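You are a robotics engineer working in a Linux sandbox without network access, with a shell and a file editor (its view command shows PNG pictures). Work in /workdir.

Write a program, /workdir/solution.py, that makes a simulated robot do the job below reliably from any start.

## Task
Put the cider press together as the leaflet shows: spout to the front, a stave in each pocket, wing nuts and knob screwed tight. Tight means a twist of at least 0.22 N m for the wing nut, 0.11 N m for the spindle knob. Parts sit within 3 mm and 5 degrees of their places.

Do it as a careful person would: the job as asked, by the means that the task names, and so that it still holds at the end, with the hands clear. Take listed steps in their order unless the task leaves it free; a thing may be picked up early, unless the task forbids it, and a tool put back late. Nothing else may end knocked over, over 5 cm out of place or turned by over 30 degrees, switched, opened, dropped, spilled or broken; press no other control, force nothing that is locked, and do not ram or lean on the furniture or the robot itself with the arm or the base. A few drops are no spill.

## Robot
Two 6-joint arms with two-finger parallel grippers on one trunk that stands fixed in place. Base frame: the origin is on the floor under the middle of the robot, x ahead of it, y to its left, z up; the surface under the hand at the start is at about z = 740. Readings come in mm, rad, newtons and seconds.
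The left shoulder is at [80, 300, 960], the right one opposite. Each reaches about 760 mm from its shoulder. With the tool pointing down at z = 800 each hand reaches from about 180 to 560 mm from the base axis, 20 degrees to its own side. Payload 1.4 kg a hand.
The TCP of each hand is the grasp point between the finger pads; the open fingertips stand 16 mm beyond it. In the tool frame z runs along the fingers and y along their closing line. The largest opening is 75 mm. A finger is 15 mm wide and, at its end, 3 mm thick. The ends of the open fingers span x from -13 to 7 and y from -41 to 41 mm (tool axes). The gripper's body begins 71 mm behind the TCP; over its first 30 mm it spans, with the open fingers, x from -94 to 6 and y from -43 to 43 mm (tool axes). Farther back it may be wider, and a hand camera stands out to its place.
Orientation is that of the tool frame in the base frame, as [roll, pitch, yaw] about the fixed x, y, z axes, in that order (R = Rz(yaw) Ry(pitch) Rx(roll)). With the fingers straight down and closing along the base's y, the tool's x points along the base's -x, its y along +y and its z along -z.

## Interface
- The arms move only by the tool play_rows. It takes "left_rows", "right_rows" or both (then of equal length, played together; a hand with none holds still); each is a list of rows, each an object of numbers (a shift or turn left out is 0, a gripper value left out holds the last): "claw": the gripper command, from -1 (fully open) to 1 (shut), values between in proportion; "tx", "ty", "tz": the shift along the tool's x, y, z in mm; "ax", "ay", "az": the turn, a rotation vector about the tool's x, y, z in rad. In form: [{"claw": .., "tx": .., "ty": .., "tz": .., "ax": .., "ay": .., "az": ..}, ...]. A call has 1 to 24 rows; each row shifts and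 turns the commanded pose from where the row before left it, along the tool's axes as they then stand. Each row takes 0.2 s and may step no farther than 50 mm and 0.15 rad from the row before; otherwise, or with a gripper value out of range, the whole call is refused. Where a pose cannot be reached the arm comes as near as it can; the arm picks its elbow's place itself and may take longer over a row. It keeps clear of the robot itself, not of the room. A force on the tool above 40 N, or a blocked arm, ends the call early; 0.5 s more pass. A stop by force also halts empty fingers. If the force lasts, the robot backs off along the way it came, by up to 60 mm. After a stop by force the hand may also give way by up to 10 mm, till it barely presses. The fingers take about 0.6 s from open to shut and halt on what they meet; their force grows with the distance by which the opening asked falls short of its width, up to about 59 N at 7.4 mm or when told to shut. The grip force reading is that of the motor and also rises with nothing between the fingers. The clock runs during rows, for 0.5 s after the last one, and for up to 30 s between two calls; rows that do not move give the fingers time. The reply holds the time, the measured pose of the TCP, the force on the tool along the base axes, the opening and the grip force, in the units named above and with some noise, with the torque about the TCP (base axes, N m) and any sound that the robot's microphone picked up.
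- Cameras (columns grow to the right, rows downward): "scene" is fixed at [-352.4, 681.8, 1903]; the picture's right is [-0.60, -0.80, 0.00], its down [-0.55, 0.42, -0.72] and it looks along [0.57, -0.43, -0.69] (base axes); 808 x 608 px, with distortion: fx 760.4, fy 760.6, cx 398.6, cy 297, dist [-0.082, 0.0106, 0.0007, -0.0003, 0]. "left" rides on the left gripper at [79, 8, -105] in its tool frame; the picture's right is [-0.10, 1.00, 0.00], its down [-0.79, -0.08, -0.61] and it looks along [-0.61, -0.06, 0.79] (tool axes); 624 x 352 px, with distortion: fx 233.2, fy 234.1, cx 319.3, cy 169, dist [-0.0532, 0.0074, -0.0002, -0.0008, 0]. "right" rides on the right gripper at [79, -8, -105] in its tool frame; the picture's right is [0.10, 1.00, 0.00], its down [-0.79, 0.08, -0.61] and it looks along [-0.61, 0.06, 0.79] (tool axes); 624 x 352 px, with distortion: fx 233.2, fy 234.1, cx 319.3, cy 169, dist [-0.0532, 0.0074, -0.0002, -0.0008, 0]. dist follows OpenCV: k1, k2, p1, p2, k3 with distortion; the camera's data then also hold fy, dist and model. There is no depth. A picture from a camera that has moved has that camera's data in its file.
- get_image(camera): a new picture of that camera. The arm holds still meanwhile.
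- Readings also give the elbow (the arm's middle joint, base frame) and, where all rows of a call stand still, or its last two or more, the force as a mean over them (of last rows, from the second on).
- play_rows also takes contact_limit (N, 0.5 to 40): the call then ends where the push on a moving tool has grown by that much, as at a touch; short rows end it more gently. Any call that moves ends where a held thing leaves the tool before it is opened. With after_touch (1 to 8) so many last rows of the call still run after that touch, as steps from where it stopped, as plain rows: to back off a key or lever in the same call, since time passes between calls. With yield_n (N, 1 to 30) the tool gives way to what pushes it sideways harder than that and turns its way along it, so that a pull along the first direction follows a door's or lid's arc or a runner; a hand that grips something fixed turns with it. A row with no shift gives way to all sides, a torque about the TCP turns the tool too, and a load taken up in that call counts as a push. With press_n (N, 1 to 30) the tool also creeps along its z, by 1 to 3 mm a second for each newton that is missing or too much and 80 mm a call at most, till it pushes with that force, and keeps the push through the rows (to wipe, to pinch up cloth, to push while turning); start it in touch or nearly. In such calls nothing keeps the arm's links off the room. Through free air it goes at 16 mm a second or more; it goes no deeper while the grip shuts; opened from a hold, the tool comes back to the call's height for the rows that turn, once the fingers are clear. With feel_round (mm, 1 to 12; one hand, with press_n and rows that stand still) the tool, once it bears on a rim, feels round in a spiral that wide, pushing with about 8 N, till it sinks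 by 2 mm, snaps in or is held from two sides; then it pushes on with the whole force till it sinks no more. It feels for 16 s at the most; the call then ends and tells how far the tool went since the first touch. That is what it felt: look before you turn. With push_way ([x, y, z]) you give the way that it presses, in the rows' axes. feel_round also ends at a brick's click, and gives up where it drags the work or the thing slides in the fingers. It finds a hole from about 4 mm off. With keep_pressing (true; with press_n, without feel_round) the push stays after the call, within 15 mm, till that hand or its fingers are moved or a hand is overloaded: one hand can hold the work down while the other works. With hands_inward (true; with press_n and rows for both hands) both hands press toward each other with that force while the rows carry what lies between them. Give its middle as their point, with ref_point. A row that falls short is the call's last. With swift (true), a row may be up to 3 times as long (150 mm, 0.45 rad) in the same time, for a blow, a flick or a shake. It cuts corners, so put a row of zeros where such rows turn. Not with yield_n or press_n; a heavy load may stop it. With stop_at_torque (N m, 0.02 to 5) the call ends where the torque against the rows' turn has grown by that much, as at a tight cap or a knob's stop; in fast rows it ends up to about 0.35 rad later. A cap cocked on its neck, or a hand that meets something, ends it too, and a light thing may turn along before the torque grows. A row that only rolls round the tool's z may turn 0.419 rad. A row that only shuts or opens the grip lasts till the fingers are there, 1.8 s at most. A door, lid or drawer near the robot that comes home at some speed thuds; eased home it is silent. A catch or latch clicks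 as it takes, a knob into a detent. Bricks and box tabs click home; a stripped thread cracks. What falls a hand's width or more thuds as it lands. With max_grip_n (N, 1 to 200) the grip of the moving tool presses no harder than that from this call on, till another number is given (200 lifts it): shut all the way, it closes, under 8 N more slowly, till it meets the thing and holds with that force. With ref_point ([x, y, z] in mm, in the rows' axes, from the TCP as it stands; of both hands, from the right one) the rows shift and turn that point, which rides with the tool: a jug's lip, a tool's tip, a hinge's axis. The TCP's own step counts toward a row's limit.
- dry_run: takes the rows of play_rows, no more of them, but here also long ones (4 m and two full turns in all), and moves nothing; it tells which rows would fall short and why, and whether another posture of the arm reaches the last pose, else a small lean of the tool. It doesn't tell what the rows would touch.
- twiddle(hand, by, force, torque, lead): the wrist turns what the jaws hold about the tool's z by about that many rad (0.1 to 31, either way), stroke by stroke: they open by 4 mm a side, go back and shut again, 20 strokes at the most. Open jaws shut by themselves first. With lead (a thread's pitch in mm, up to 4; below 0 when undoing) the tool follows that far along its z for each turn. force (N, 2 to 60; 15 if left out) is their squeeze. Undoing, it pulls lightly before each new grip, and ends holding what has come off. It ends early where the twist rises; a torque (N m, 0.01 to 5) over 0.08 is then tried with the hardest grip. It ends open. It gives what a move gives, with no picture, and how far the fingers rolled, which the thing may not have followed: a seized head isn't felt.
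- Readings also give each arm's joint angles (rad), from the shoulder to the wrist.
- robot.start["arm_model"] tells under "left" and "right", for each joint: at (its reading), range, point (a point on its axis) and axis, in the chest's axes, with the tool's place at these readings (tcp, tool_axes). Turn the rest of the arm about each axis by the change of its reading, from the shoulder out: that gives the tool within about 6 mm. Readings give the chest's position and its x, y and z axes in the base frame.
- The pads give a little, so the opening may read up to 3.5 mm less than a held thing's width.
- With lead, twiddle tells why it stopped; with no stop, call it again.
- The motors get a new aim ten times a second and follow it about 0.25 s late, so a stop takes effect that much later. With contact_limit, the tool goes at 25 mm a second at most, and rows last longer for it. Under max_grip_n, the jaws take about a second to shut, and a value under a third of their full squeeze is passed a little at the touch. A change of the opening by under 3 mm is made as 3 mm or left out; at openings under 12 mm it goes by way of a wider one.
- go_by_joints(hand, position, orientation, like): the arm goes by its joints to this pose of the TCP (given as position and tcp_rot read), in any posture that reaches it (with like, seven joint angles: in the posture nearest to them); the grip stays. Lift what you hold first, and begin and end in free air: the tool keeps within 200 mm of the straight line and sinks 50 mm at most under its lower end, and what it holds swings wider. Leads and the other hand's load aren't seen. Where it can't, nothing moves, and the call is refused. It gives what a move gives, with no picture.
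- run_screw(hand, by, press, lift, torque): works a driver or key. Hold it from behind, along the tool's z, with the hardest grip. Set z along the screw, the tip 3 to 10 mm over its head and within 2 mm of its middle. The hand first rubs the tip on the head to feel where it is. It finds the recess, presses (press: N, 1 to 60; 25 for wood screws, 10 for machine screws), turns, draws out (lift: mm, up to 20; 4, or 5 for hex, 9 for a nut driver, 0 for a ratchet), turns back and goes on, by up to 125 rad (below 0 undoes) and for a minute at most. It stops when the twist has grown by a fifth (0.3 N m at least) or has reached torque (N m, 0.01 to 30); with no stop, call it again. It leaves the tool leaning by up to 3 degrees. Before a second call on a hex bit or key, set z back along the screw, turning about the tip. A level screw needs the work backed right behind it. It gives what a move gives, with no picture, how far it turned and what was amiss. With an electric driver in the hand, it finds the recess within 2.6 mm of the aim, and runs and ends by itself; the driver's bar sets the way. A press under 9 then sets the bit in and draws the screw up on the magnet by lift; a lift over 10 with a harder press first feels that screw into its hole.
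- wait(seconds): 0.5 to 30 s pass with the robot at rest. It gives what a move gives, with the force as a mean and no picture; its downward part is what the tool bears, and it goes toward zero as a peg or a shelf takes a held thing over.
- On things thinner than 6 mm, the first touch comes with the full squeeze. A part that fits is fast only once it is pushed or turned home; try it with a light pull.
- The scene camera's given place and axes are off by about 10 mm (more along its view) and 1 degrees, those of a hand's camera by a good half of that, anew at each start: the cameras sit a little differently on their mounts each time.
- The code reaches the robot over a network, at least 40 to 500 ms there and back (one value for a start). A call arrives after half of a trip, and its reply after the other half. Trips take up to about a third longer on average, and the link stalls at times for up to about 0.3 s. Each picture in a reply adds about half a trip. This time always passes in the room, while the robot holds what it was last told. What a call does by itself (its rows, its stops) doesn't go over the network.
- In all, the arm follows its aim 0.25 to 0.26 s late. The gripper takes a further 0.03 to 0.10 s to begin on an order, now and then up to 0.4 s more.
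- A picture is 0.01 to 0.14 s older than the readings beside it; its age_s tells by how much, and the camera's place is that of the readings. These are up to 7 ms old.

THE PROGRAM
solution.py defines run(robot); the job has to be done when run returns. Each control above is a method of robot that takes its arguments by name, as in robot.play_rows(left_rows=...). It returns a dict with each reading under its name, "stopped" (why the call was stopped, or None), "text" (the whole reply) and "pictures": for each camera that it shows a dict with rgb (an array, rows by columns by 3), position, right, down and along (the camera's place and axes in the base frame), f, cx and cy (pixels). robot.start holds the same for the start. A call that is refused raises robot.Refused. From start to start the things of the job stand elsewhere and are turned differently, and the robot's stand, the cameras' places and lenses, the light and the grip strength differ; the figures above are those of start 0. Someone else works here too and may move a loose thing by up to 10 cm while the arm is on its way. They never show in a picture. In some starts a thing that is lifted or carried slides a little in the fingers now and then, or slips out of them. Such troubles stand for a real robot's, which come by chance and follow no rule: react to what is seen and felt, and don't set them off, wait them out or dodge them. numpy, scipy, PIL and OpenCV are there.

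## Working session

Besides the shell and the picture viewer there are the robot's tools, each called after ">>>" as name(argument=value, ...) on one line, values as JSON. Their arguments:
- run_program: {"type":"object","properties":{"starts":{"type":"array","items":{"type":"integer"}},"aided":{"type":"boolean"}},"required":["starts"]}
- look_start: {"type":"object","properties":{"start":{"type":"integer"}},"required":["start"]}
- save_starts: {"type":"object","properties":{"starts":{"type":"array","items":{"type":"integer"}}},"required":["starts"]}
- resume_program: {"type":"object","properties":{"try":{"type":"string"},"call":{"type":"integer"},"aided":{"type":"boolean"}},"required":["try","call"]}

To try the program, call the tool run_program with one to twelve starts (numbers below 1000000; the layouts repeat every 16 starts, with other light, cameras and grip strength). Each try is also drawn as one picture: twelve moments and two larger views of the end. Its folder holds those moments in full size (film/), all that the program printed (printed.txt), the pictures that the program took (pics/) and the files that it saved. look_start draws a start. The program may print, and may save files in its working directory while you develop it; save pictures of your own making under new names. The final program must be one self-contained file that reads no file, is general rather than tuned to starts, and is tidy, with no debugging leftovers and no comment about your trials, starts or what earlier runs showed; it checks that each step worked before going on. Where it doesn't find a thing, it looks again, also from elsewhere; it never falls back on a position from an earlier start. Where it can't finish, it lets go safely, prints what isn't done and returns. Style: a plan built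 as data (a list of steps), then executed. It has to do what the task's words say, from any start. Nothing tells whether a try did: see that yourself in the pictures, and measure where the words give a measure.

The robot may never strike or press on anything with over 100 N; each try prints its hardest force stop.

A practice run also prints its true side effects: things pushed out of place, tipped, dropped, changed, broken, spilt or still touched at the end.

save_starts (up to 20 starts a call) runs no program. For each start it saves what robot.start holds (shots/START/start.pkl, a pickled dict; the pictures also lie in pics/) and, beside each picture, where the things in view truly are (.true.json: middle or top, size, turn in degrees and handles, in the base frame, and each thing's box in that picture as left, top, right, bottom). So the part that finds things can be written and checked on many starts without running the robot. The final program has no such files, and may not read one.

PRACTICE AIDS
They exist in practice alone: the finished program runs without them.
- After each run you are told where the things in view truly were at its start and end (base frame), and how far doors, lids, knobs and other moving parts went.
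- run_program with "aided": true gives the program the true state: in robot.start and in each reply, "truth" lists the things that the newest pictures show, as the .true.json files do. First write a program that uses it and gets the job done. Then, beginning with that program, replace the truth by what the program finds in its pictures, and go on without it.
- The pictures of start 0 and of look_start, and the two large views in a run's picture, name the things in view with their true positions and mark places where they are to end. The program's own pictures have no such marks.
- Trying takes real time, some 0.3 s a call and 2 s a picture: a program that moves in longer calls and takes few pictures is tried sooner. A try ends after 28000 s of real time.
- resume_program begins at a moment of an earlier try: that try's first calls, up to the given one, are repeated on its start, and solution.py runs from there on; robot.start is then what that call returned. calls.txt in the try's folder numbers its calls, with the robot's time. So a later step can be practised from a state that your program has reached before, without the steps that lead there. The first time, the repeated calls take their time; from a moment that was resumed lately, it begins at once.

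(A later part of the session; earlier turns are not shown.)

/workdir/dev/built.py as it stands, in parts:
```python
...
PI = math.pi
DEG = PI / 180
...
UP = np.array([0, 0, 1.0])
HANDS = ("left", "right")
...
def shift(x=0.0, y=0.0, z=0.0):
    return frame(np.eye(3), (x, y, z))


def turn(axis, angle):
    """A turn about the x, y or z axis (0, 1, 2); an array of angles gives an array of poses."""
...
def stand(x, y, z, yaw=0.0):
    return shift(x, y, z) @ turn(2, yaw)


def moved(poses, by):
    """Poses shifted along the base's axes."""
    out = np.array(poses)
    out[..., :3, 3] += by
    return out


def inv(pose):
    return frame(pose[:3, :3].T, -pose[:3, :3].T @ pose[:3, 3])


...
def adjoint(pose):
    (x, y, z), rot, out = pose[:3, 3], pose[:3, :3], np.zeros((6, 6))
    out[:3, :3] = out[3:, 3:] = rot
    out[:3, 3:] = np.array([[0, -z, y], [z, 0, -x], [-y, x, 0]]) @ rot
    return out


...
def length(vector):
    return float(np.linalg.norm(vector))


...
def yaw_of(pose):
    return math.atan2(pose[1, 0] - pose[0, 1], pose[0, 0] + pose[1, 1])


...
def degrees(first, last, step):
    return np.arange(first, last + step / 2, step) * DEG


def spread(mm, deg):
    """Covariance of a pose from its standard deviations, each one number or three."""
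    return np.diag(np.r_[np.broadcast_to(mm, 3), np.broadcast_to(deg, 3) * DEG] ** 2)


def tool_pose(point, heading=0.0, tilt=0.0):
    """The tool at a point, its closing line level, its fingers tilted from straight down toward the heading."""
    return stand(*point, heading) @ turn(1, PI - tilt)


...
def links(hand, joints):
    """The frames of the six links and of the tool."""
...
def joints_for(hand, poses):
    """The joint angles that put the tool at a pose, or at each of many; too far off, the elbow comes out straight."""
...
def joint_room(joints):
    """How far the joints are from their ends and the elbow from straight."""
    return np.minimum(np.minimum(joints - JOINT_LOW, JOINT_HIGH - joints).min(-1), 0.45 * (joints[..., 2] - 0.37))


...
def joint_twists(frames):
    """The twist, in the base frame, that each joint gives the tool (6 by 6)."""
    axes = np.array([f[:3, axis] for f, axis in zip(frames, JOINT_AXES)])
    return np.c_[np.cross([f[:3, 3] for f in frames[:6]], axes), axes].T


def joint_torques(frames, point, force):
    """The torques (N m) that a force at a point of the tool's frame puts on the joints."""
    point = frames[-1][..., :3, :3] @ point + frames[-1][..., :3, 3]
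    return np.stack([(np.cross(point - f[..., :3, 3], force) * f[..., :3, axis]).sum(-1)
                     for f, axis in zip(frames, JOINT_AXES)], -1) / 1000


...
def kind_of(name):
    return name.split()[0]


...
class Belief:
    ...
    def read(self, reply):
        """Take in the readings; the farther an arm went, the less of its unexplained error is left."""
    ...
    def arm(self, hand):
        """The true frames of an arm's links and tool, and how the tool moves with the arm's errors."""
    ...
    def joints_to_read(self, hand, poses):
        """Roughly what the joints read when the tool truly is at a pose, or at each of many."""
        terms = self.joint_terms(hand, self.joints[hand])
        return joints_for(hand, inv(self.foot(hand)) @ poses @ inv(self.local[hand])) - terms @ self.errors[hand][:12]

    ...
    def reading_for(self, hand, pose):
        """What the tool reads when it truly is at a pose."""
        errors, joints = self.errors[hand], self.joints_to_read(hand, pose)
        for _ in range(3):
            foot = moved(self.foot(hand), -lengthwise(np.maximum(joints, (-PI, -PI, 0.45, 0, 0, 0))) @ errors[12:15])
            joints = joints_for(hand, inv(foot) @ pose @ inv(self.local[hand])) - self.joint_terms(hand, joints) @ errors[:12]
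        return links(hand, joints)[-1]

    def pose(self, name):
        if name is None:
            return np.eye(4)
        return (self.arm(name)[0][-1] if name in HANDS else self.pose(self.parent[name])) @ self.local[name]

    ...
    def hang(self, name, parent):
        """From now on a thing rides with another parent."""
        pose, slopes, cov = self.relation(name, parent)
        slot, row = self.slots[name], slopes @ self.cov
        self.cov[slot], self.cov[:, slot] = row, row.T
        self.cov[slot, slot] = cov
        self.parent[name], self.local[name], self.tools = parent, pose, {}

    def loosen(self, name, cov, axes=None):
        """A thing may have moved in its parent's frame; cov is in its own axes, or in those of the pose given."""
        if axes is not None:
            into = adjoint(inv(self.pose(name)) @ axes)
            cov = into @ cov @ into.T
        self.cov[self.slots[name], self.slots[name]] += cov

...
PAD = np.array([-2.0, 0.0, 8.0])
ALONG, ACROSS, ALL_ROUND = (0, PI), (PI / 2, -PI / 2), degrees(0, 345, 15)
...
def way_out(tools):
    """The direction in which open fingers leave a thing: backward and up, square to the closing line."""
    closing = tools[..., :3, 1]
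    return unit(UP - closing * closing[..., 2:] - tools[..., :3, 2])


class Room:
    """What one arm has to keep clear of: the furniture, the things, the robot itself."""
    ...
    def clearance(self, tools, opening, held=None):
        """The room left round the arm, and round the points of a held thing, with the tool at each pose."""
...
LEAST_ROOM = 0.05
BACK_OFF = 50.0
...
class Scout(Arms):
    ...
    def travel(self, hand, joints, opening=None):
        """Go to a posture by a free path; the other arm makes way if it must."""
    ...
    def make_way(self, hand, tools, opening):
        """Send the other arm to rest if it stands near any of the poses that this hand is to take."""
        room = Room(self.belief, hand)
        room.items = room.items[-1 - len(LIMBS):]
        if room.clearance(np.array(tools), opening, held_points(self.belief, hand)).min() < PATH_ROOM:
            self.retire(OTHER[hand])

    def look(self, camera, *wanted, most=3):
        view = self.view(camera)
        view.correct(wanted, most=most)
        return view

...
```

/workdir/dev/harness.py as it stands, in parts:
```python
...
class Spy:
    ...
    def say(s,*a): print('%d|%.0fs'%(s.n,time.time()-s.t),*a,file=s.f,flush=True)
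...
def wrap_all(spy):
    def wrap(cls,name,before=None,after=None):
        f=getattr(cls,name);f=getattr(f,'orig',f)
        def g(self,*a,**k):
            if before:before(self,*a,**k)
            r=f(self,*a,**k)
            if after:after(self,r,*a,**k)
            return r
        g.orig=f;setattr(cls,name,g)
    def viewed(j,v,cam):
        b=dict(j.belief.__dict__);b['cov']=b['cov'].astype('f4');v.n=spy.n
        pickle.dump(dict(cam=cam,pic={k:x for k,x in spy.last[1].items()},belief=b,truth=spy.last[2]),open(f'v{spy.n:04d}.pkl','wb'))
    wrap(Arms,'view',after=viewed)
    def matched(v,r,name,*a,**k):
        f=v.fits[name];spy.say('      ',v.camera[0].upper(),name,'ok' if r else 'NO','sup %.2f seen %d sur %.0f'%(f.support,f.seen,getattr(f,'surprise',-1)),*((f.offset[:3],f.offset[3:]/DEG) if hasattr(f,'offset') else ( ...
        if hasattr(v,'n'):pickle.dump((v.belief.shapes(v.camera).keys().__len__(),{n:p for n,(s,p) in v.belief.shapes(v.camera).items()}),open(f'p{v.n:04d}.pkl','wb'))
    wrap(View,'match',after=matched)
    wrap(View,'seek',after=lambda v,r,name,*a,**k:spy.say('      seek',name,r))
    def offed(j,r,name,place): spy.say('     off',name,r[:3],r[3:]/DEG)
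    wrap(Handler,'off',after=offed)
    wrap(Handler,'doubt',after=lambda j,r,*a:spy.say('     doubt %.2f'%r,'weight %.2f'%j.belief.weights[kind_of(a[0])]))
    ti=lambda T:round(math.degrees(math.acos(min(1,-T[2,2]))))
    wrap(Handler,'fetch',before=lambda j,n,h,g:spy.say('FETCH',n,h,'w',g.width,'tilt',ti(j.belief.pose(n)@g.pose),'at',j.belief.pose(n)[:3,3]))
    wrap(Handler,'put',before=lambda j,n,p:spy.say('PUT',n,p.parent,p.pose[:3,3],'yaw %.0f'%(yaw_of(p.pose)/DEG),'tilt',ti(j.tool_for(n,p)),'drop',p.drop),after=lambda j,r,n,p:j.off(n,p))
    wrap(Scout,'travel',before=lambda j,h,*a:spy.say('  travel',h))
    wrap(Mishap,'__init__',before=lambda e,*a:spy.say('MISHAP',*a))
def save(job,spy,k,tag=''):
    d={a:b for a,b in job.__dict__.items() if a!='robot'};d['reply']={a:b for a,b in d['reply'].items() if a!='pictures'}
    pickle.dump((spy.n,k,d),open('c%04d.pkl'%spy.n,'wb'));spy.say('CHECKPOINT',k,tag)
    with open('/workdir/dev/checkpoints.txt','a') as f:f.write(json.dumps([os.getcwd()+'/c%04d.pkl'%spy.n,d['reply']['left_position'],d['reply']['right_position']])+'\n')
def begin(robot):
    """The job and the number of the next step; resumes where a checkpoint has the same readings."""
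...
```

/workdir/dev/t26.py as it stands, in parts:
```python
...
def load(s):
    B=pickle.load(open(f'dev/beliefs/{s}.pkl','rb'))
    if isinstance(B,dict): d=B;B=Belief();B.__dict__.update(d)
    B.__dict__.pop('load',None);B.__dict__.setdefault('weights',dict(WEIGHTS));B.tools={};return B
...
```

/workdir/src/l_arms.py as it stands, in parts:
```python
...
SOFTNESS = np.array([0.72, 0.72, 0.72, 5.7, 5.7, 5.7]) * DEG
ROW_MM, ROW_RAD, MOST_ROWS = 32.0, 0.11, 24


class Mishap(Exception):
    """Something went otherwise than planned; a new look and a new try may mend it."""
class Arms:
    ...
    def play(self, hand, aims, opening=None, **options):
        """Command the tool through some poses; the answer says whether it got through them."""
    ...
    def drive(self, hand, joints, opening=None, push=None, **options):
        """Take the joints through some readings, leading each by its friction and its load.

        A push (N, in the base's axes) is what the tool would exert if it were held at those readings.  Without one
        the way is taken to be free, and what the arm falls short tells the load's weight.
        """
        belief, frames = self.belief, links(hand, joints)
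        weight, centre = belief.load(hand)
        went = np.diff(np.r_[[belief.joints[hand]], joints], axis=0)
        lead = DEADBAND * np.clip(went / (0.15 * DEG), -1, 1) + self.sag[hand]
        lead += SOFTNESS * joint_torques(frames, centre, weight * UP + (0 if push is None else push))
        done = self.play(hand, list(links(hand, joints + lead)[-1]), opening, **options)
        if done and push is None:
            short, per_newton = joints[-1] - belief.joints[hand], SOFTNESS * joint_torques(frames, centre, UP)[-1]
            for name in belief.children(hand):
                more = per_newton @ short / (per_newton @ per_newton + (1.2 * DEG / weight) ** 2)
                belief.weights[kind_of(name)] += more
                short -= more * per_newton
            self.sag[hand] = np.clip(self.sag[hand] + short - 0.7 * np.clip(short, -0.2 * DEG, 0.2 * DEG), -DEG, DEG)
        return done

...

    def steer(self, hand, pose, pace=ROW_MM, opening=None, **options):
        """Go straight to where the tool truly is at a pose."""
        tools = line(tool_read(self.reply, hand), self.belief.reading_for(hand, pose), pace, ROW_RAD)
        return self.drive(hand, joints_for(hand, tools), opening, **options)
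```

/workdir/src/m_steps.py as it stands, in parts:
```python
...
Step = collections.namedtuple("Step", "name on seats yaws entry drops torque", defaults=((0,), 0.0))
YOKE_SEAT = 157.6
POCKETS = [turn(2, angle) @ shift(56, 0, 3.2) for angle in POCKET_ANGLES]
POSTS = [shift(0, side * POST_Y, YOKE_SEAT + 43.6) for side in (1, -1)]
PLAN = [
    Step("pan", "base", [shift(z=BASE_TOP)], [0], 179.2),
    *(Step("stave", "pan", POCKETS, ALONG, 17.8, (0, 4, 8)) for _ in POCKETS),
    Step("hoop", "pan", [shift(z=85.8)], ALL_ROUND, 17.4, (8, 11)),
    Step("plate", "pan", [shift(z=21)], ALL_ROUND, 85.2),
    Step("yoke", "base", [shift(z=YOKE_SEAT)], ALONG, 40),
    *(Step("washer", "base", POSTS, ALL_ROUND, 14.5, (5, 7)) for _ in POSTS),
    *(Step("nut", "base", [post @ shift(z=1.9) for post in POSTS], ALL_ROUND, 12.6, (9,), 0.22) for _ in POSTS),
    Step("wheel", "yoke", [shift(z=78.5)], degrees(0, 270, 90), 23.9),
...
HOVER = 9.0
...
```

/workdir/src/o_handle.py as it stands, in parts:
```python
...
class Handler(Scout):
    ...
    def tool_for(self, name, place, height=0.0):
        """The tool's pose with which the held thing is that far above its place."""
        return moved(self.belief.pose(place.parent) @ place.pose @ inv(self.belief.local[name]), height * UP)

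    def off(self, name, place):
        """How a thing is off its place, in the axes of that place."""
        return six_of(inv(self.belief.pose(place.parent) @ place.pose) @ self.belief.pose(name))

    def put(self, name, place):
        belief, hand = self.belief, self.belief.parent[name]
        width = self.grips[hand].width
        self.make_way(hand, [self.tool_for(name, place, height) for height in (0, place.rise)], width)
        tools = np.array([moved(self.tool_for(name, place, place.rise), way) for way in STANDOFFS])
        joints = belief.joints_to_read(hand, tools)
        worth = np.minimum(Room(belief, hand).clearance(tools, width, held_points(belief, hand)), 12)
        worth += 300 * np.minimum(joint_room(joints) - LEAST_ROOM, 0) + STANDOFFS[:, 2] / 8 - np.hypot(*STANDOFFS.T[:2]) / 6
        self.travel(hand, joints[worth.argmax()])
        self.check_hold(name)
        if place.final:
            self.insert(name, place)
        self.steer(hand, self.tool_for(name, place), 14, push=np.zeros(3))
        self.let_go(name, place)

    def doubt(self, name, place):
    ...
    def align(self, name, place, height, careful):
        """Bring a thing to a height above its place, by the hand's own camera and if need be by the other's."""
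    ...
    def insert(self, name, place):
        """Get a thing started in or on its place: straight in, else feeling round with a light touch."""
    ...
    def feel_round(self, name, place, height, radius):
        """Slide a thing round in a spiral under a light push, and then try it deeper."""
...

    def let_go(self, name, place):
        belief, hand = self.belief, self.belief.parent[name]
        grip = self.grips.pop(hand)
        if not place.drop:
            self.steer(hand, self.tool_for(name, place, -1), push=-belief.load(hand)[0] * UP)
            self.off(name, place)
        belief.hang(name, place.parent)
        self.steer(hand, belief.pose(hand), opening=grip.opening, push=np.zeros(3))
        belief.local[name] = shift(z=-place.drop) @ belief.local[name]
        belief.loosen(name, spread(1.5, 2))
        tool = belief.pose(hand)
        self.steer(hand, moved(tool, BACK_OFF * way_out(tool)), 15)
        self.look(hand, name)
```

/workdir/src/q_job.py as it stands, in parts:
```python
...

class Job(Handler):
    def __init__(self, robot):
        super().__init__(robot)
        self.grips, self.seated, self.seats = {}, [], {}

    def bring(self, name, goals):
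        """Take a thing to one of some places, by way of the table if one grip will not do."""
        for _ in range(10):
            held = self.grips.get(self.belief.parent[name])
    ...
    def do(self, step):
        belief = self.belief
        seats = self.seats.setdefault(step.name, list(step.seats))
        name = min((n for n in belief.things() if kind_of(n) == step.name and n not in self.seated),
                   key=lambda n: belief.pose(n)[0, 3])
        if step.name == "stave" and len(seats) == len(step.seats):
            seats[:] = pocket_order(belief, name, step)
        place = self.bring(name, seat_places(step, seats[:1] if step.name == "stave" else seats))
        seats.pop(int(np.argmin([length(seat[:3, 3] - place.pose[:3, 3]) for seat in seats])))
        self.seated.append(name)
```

```bash
cd /workdir; python - <<'E'
def sub(f,a,b):
    s=open(f).read();assert s.count(a)==1,(f,a,s.count(a));open(f,'w').write(s.replace(a,b))
sub('src/m_steps.py','YOKE_SEAT = 157.6','YOKE_SEAT = 158.0')
sub('src/m_steps.py','179.2),','179.2),')
sub('src/m_steps.py','ALONG, 40),','ALONG, 39.6),')
sub('src/m_steps.py','ALL_ROUND, 14.5, (5, 7))','ALL_ROUND, 14.1, (5, 7))')
sub('src/m_steps.py','[post @ shift(z=1.9) for post in POSTS], ALL_ROUND, 12.6, (9,), 0.22)','[post @ shift(z=2.5) for post in POSTS], ALL_ROUND, 11.6, (9,), 0.22)')
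sub('src/l_arms.py','''        done = self.play(hand, list(links(hand, joints + lead)[-1]), opening, **options)
        if done and push is None:
            short, per_newton = joints[-1] - belief.joints[hand], SOFTNESS * joint_torques(frames, centre, UP)[-1]
''','''        done = self.play(hand, list(links(hand, joints + lead)[-1]), opening, **options)
        self.short = joints[-1] - belief.joints[hand]
        if done and push is None:
            short, per_newton = self.short.copy(), SOFTNESS * joint_torques(frames, centre, UP)[-1]
''')
sub('src/l_arms.py','''    def steer(self, hand, pose,''','''    def trace(self, hand, poses, push=NO_PUSH, **options):
        """Go through some true poses while in touch with something."""
        tools = np.array([self.belief.reading_for(hand, pose) for pose in poses])
        return self.drive(hand, joints_for(hand, tools), push=push, **options)

    def twist(self, hand, axis):
        """The torque (N m) with which the last move left the tool pressing clockwise about a frame's z."""
        twists = adjoint(inv(axis)) @ joint_twists(self.belief.arm(hand)[0])
        return -np.linalg.solve(twists.T, self.short / SOFTNESS)[5]

    def steer(self, hand, pose,''')
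sub('src/l_arms.py','''ROW_MM, ROW_RAD''','''NO_PUSH = np.zeros(3)
ROW_MM, ROW_RAD''') if False else None
s=open('src/l_arms.py').read().replace('ROW_MM, ROW_RAD, MOST_ROWS = 32.0, 0.11, 24','ROW_MM, ROW_RAD, MOST_ROWS = 32.0, 0.11, 24\nNO_PUSH = np.zeros(3)');open('src/l_arms.py','w').write(s)
s=open('src/o_handle.py').read().replace('np.zeros(3)','NO_PUSH');open('src/o_handle.py','w').write(s)
sub('src/o_handle.py','''        if place.final:
            self.insert(name, place)
        self.steer(hand, self.tool_for(name, place), 14, push=NO_PUSH)
        self.let_go(name, place)
''','''        if place.twist:
            self.start_thread(name, place)
        else:
            if place.final:
                self.insert(name, place)
            self.steer(hand, self.tool_for(name, place), 14, push=NO_PUSH)
            if not place.drop:
                self.steer(hand, self.tool_for(name, place, -1), push=-belief.load(hand)[0] * UP)
                self.off(name, place)
        self.let_go(name, place)
''')
sub('src/o_handle.py','''        if not place.drop:
            self.steer(hand, self.tool_for(name, place, -1), push=-belief.load(hand)[0] * UP)
            self.off(name, place)
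        belief.hang(name, place.parent)''','''        belief.hang(name, place.parent)''')
sub('src/o_handle.py','''        belief.local[name] = shift(z=-place.drop) @ belief.local[name]
''','''        if not place.twist:
            belief.local[name] = shift(z=-place.drop) @ belief.local[name]
''')
sub('src/o_handle.py','''    def let_go(self''','''    def start_thread(self, name, place):
        """Press a nut or knob on its thread and turn it, till a light pull no longer lifts it."""
        hand = self.belief.parent[name]
        turned = [place._replace(pose=place.pose @ turn(2, -angle)) for angle in np.linspace(0, place.twist, 10)]
        for attempt in range(6):
            self.align(name, place, place.rise - HOVER - place.drop + 3, attempt > 0)
            self.steer(hand, self.tool_for(name, place), 1.5, push=-1.5 * UP)
            if attempt:
                self.feel_round(name, place, 0, 1.5 + 0.5 * attempt)
            self.trace(hand, [self.tool_for(name, each) for each in turned], -2.5 * UP)
            low = self.belief.pose(hand)
            self.steer(hand, moved(low, 8 * UP), 2, push=NO_PUSH)
            if self.belief.pose(hand)[2, 3] - low[2, 3] < 4.5:
                self.steer(hand, low, push=NO_PUSH)
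                return
        raise Mishap(f"the {name} does not catch its thread")

    def let_go(self''')
sub('src/o_handle.py','place.rise - HOVER - place.drop + 3','place.rise - HOVER + 3')
sub('src/q_job.py','class Job(Handler):','class Job(Fitter):')
sub('src/q_job.py','''        seats.pop(int(np.argmin([length(seat[:3, 3] - place.pose[:3, 3]) for seat in seats])))
''','''        seat = seats.pop(int(np.argmin([length(seat[:3, 3] - place.pose[:3, 3]) for seat in seats])))
        if step.torque:
            self.screw_down(name, seat, step.torque)
''')
E
cat > src/p_screw.py <<'E'
# ---------------------------------------------------------------- screwing

# For each kind of screw: its width between the pads, the opening that passes round it, the pads' height on it,
# its pitch, and the angles from its wings to the pads between which closing fingers take hold of it.
Screw = collections.namedtuple("Screw", "width opening height pitch window")
SCREWS = {"nut": Screw(18.8, 58, 12, 1.5, (-60 * DEG, 15 * DEG)), "knob": Screw(26, 40, 13.5, 1.25, (-PI, PI))}
WING_ON_PAD = -24 * DEG
HEADINGS = degrees(-180, 175, 5)


def screw_tools(axis, screw, headings, tilt):
    """The tool's poses round a screw's axis."""
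    return axis @ turn(2, np.asarray(headings)) @ tool_pose((0, 0, screw.height), 0, tilt) @ shift(*-PAD)


def find_sweep(belief, name, seat):
    """The hand and tilt that turn a screw farthest in one stroke, and the headings of that stroke, clockwise."""
    screw, home = SCREWS[kind_of(name)], belief.pose(belief.parent[name]) @ seat
    sweeps = []
    for hand, tilt in itertools.product(HANDS, degrees(10, 70, 10)):
        tools = screw_tools(home, screw, HEADINGS, tilt)
        free = joint_room(belief.joints_to_read(hand, np.array([tools, moved(tools, 12 * UP)]))).min(0) > LEAST_ROOM
        if free.any():
            free[free] = Room(belief, hand, [name], False).clearance(tools[free], screw.opening) > 0
            span = max((list(run) for ok, run in itertools.groupby(range(len(free)), free.__getitem__) if ok),
                       key=len, default=[])[::-1]
            sweeps.append((min(len(span), 31) - 4 * abs(tilt - 0.5), hand, tilt, HEADINGS[span]))
    if not sweeps or max(sweep[0] for sweep in sweeps) < 6:
        raise Mishap(f"no hand can turn the {name}")
    return max(sweeps, key=lambda sweep: sweep[0])[1:]


class Fitter(Handler):
    """Arms that also run nuts and knobs down their threads."""

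    def screw_down(self, name, seat, torque):
        """Turn a screw stroke by stroke till it lies on its seat and bears well over the twist asked for."""
        belief, screw = self.belief, SCREWS[kind_of(name)]
        hand, tilt, headings = find_sweep(belief, name, seat)

        def axis():
            return belief.pose(belief.parent[name]) @ seat @ shift(z=(inv(seat) @ belief.local[name])[2, 3])

        def heading():
            closing = (inv(axis()) @ belief.pose(hand))[:3, 1]
            return math.atan2(-closing[0], closing[1])

        def swing(to, **options):
            count = math.ceil(abs(to - heading()) / 0.13 + 0.01)
            return self.trace(hand, screw_tools(axis(), screw, np.linspace(heading(), to, count + 1)[1:], tilt), **options)

        middle = screw_tools(axis(), screw, headings[len(headings) // 2], tilt)
        self.make_way(hand, screw_tools(axis(), screw, headings, tilt), screw.opening)
        self.travel(hand, belief.joints_to_read(hand, moved(middle, 35 * way_out(middle))), screw.opening)
        self.look(hand, name)
        self.steer(hand, screw_tools(axis(), screw, headings[len(headings) // 2], tilt), 10)
        for _ in range(60):
            self.look(hand, name, most=2)
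            wings = yaw_of(inv(axis()) @ belief.pose(name))
            askew = wrap(headings - wings, PI)
            first = np.flatnonzero((askew > screw.window[0]) & (askew < screw.window[1]))[0]
            swing(headings[first])
            self.play(hand, [self.aim[hand]], 0)
            if abs(belief.opening[hand] + 1.5 - screw.width) > 3:
                raise Mishap(f"the fingers closed to {belief.opening[hand]} mm on the {name}")
            tight = not swing(headings[-1], stop_at_torque=torque) and self.tighten(hand, axis(), torque, headings[-1] - heading())
            went = heading() - headings[first] + min(askew[first] - WING_ON_PAD, 0)
            self.play(hand, [self.aim[hand]], screw.opening)
            belief.local[name] = belief.local[name] @ stand(0, 0, screw.pitch * went / (2 * PI), went)
            belief.loosen(name, spread((0.1, 0.1, 0.4), (0.5, 0.5, 15)))
            if tight:
                break
        tool = belief.pose(hand)
        self.steer(hand, moved(tool, BACK_OFF * way_out(tool)), 15)
        self.look(hand, name)

    def tighten(self, hand, axis, torque, room):
        """Turn on in small steps; the answer says whether the twist stayed well above the one asked for."""
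        tool, twists = self.belief.pose(hand), []
        for angle in np.arange(0, max(room, -50 * DEG), -4 * DEG)[1:]:
            self.trace(hand, [axis @ turn(2, angle) @ inv(axis) @ tool] * 2)
            twists.append(self.twist(hand, axis))
            if len(twists) > 2 and np.mean(twists[-3:]) > 2 * torque + 0.05:
                return True
        return False
E
cat dev/build.py; python - <<'E'
s=open('/workdir/dev/harness.py').read()
s=s.replace("    wrap(Scout,'travel'","    wrap(Arms,'twist',after=lambda j,r,h,ax:spy.say('     twist %.2f'%r,'lag',(j.short/DEG).round(1)))\n    wrap(Scout,'travel'")
open('/workdir/dev/harness.py','w').write(s)
E
python dev/build.py; cat > solution.py <<'E'
import sys;sys.path.insert(0,'/workdir/dev')
from harness import *
def run(robot):
    job,spy,k=begin(robot);B=job.belief
    job.play('left',[job.aim['left']],58,max_grip_n=200);T=B.pose('left');job.steer('left',moved(T,50*way_out(T)),15)
    job.seated.append('nut 1');job.seats['nut']=PLAN[15].seats[1:]
    for k in (16,17,18):
        job.do(PLAN[k]);job.robot.wait(seconds=.5);save(job,spy,k+1)
E
```

```text
import glob,sys
def build(out='/workdir/dev/built.py'):
    parts=[open(f).read().strip('\n') for f in sorted(glob.glob('/workdir/src/*.py'))]
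    open(out,'w').write('\n\n\n'.join(parts)+'\n')
if __name__=='__main__': build(*sys.argv[1:])
```

>>> resume_program(try="030_start0", call=196)

```text
start 0: the program crashed; ended at 830 s after 163 calls; force stops 0; side effects: press wheel is still touched; picture: runs/033_start0/film.png
truly, at the start (base frame, mm): juice pan middle [364.0, -302.0, 752.0], turned 85.0 degrees; oak stave middle [307.0, 337.0, 796.0], turned -96.0 degrees; oak stave middle [303.0, 303.0, 796.0], turned -96.0 degrees; oak stave middle [300.0, 269.0, 796.0], turned -96.0 degrees; oak stave middle [296.0, 235.0, 796.0], turned -96.0 degrees; oak stave middle [293.0, 201.0, 796.0], turned -96.0 degrees; oak stave middle [371.0, 313.0, 796.0], turned -96.0 degrees; oak stave middle [367.0, 279.0, 796.0], turned -96.0 degrees; oak stave middle [364.0, 245.0, 796.0], turned -96.0 degrees; oak stave middle [360.0, 211.0, 796.0], turned -96.0 degrees; basket hoop middle [613.0, 237.0, 750.0], turned 102.0 degrees; pressing plate middle [519.0, 449.0, 790.0], turned 140.0 degrees; press yoke middle [679.0, 59.0, 792.0], turned -178.0 degrees; post washer middle [309.0, 16.0, 755.0], turned -79.0 degrees; post washer middle [319.0, -35.0, 755.0], turned -79.0 degrees; hand wheel middle [545.0, -217.0, 746.0], turned -88.0 degrees
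truly, at the end (base frame, mm): juice pan middle [364.0, -302.0, 752.0], turned 85.0 degrees; oak stave middle [307.0, 337.0, 796.0], turned -96.0 degrees; oak stave middle [303.0, 303.0, 796.0], turned -96.0 degrees; oak stave middle [300.0, 269.0, 796.0], turned -96.0 degrees; oak stave middle [296.0, 235.0, 796.0], turned -96.0 degrees; oak stave middle [293.0, 201.0, 796.0], turned -96.0 degrees; oak stave middle [371.0, 313.0, 796.0], turned -96.0 degrees; oak stave middle [367.0, 279.0, 796.0], turned -96.0 degrees; oak stave middle [364.0, 245.0, 796.0], turned -96.0 degrees; oak stave middle [360.0, 211.0, 796.0], turned -96.0 degrees; basket hoop middle [613.0, 237.0, 750.0], turned 102.0 degrees; pressing plate middle [519.0, 449.0, 790.0], turned 140.0 degrees; press yoke middle [445.0, 0.0, 949.0], turned 90.0 degrees; post washer middle [444.0, -102.0, 943.0], turned -98.0 degrees; post washer middle [445.0, 102.0, 943.0], turned -154.0 degrees; hand wheel middle [446.0, 0.0, 995.0], turned -90.0 degrees
resumed /workdir/runs/030_start0/c0196.pkl step 15 off 0.1
Traceback (most recent call last):
  File "solution.py", line 8, in run
    job.do(PLAN[k]);job.robot.wait(seconds=.5);save(job,spy,k+1)
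    ~~~~~~^^^^^^^^^
  File "/workdir/dev/built.py", line 2064, in do
    place = self.bring(name, seat_places(step, seats[:1] if step.name == "stave" else seats))
  File "/workdir/dev/built.py", line 2052, in bring
    self.put(name, transfer.place)
    ~~~~~~~~^^^^^^^^^^^^^^^^^^^^^^
  File "/workdir/dev/harness.py", line 29, in g
    r=f(self,*a,**k)
  File "/workdir/dev/built.py", line 1860, in put
    self.insert(name, place)
    ~~~~~~~~~~~^^^^^^^^^^^^^
  File "/workdir/dev/built.py", line 1902, in insert
    raise Mishap(f"the {name} does not go in")
built.Mishap: the wheel does not go in
```

```bash
cd /workdir; ls; wc -l src/*.py; cat solution.py; cat dev/harness.py
```

```text
dev
pics
runs
shots
solution.py
src
start0
view
   201 src/a_geom.py
   138 src/b_mesh.py
    83 src/c_hand.py
   198 src/d_vision.py
    95 src/e_parts.py
   197 src/f_belief.py
    51 src/g_colour.py
   211 src/h_sight.py
   118 src/i_grips.py
   147 src/j_plan.py
   104 src/k_paths.py
    87 src/l_arms.py
    47 src/m_steps.py
    75 src/n_look.py
   160 src/o_handle.py
    85 src/p_screw.py
    39 src/q_job.py
  2036 total
import sys;sys.path.insert(0,'/workdir/dev')
from harness import *
def run(robot):
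    job,spy,k=begin(robot);B=job.belief
    job.play('left',[job.aim['left']],58,max_grip_n=200);T=B.pose('left');job.steer('left',moved(T,50*way_out(T)),15)
    job.seated.append('nut 1');job.seats['nut']=PLAN[15].seats[1:]
    for k in (16,17,18):
        job.do(PLAN[k]);job.robot.wait(seconds=.5);save(job,spy,k+1)
"""Development harness: logs calls, saves checkpoints, resumes."""
import sys,os,glob,pickle,time,json,traceback,functools
sys.path.insert(0,'/workdir/dev')
import built as S
from built import *
np.set_printoptions(precision=1,suppress=True,linewidth=190)
cv2.setNumThreads(1)
class Spy:
    def __init__(s,robot,n=0):
        s.robot,s.start,s.n,s.Refused=robot,robot.start,n,robot.Refused;s.f=open('log.txt','w');s.t=time.time();s.job=None;s.pic=0
    def say(s,*a): print('%d|%.0fs'%(s.n,time.time()-s.t),*a,file=s.f,flush=True)
    def __getattr__(s,name):
        def call(**k):
            r=getattr(s.robot,name)(**k);s.n+=1
            if name=='get_image':
                s.last=(k['camera'],r['pictures'][k['camera']],r.get('truth'))
            else:
                hs=[h for h in HANDS if h+'_rows' in k or k.get('hand')==h] or HANDS
                rows=k.get(hs[0]+'_rows',[]);extra={a:(np.round(b,2).tolist() if isinstance(b,(list,float)) else b) for a,b in k.items() if 'rows' not in a}
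                notes=[l for l in r['text'].split('\n') if not l.startswith(('time_s','left','right','chest'))]
                s.say('   ',name[:4],len(rows),extra or '',*[f"{h[0]} {np.array(r[h+'_position'])} F{np.array(r[h+'_wrist_force'])} T{r[h+'_ft_torque']} w{r[h+'_grip_width']}" for h in hs],*notes)
            return r
        return call
def wrap_all(spy):
    def wrap(cls,name,before=None,after=None):
        f=getattr(cls,name);f=getattr(f,'orig',f)
        def g(self,*a,**k):
            if before:before(self,*a,**k)
            r=f(self,*a,**k)
            if after:after(self,r,*a,**k)
            return r
        g.orig=f;setattr(cls,name,g)
    def viewed(j,v,cam):
        b=dict(j.belief.__dict__);b['cov']=b['cov'].astype('f4');v.n=spy.n
        pickle.dump(dict(cam=cam,pic={k:x for k,x in spy.last[1].items()},belief=b,truth=spy.last[2]),open(f'v{spy.n:04d}.pkl','wb'))
    wrap(Arms,'view',after=viewed)
    def matched(v,r,name,*a,**k):
        f=v.fits[name];spy.say('      ',v.camera[0].upper(),name,'ok' if r else 'NO','sup %.2f seen %d sur %.0f'%(f.support,f.seen,getattr(f,'surprise',-1)),*((f.offset[:3],f.offset[3:]/DEG) if hasattr(f,'offset') else ()))
        if hasattr(v,'n'):pickle.dump((v.belief.shapes(v.camera).keys().__len__(),{n:p for n,(s,p) in v.belief.shapes(v.camera).items()}),open(f'p{v.n:04d}.pkl','wb'))
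    wrap(View,'match',after=matched)
    wrap(View,'seek',after=lambda v,r,name,*a,**k:spy.say('      seek',name,r))
    def offed(j,r,name,place): spy.say('     off',name,r[:3],r[3:]/DEG)
    wrap(Handler,'off',after=offed)
    wrap(Handler,'doubt',after=lambda j,r,*a:spy.say('     doubt %.2f'%r,'weight %.2f'%j.belief.weights[kind_of(a[0])]))
    ti=lambda T:round(math.degrees(math.acos(min(1,-T[2,2]))))
    wrap(Handler,'fetch',before=lambda j,n,h,g:spy.say('FETCH',n,h,'w',g.width,'tilt',ti(j.belief.pose(n)@g.pose),'at',j.belief.pose(n)[:3,3]))
    wrap(Handler,'put',before=lambda j,n,p:spy.say('PUT',n,p.parent,p.pose[:3,3],'yaw %.0f'%(yaw_of(p.pose)/DEG),'tilt',ti(j.tool_for(n,p)),'drop',p.drop),after=lambda j,r,n,p:j.off(n,p))
    wrap(Arms,'twist',after=lambda j,r,h,ax:spy.say('     twist %.2f'%r,'lag',(j.short/DEG).round(1)))
    wrap(Scout,'travel',before=lambda j,h,*a:spy.say('  travel',h))
    wrap(Mishap,'__init__',before=lambda e,*a:spy.say('MISHAP',*a))
def save(job,spy,k,tag=''):
    d={a:b for a,b in job.__dict__.items() if a!='robot'};d['reply']={a:b for a,b in d['reply'].items() if a!='pictures'}
    pickle.dump((spy.n,k,d),open('c%04d.pkl'%spy.n,'wb'));spy.say('CHECKPOINT',k,tag)
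    with open('/workdir/dev/checkpoints.txt','a') as f:f.write(json.dumps([os.getcwd()+'/c%04d.pkl'%spy.n,d['reply']['left_position'],d['reply']['right_position']])+'\n')
def begin(robot):
    """The job and the number of the next step; resumes where a checkpoint has the same readings."""
    spy=Spy(robot);wrap_all(spy)
    if robot.start.get('time_s',0)==0 and 'scene' in robot.start.get('pictures',{}) and 'left_position' in robot.start:
        job=Job(spy);job.survey();job.robot.wait(seconds=0.5);save(job,spy,0);return job,spy,0
    r=robot.start;here=np.r_[r['left_position'],r['right_position']]
    C=[json.loads(l) for l in open('/workdir/dev/checkpoints.txt')][::-1]
    path=min(C,key=lambda c:round(np.abs(np.r_[c[1],c[2]]-here).max()))
    n,k,d=pickle.load(open(path[0],'rb'));print('resumed',path[0],'step',k,'off %.1f'%np.abs(np.r_[path[1],path[2]]-here).max())
    job=Job.__new__(Job);job.__dict__.update(d);job.robot=spy;spy.n=n;job.reply=r;job.belief.__dict__.setdefault('weights',dict(WEIGHTS));job.belief.read(r);return job,spy,k
def steps(robot,last=99,count=99,only=None):
    job,spy,k0=begin(robot)
    for k in only or range(k0,min(last+1,len(PLAN),k0+count)):
        t=time.time();n=spy.n
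        try: job.do(PLAN[k])
        except Mishap as e: print('step',k,'MISHAP',e);break
        job.robot.wait(seconds=0.5);save(job,spy,k+1);print('step',k,PLAN[k].name,'done: call',spy.n,'(%d calls, %.0f s)'%(spy.n-n,time.time()-t))
    return job,spy
```

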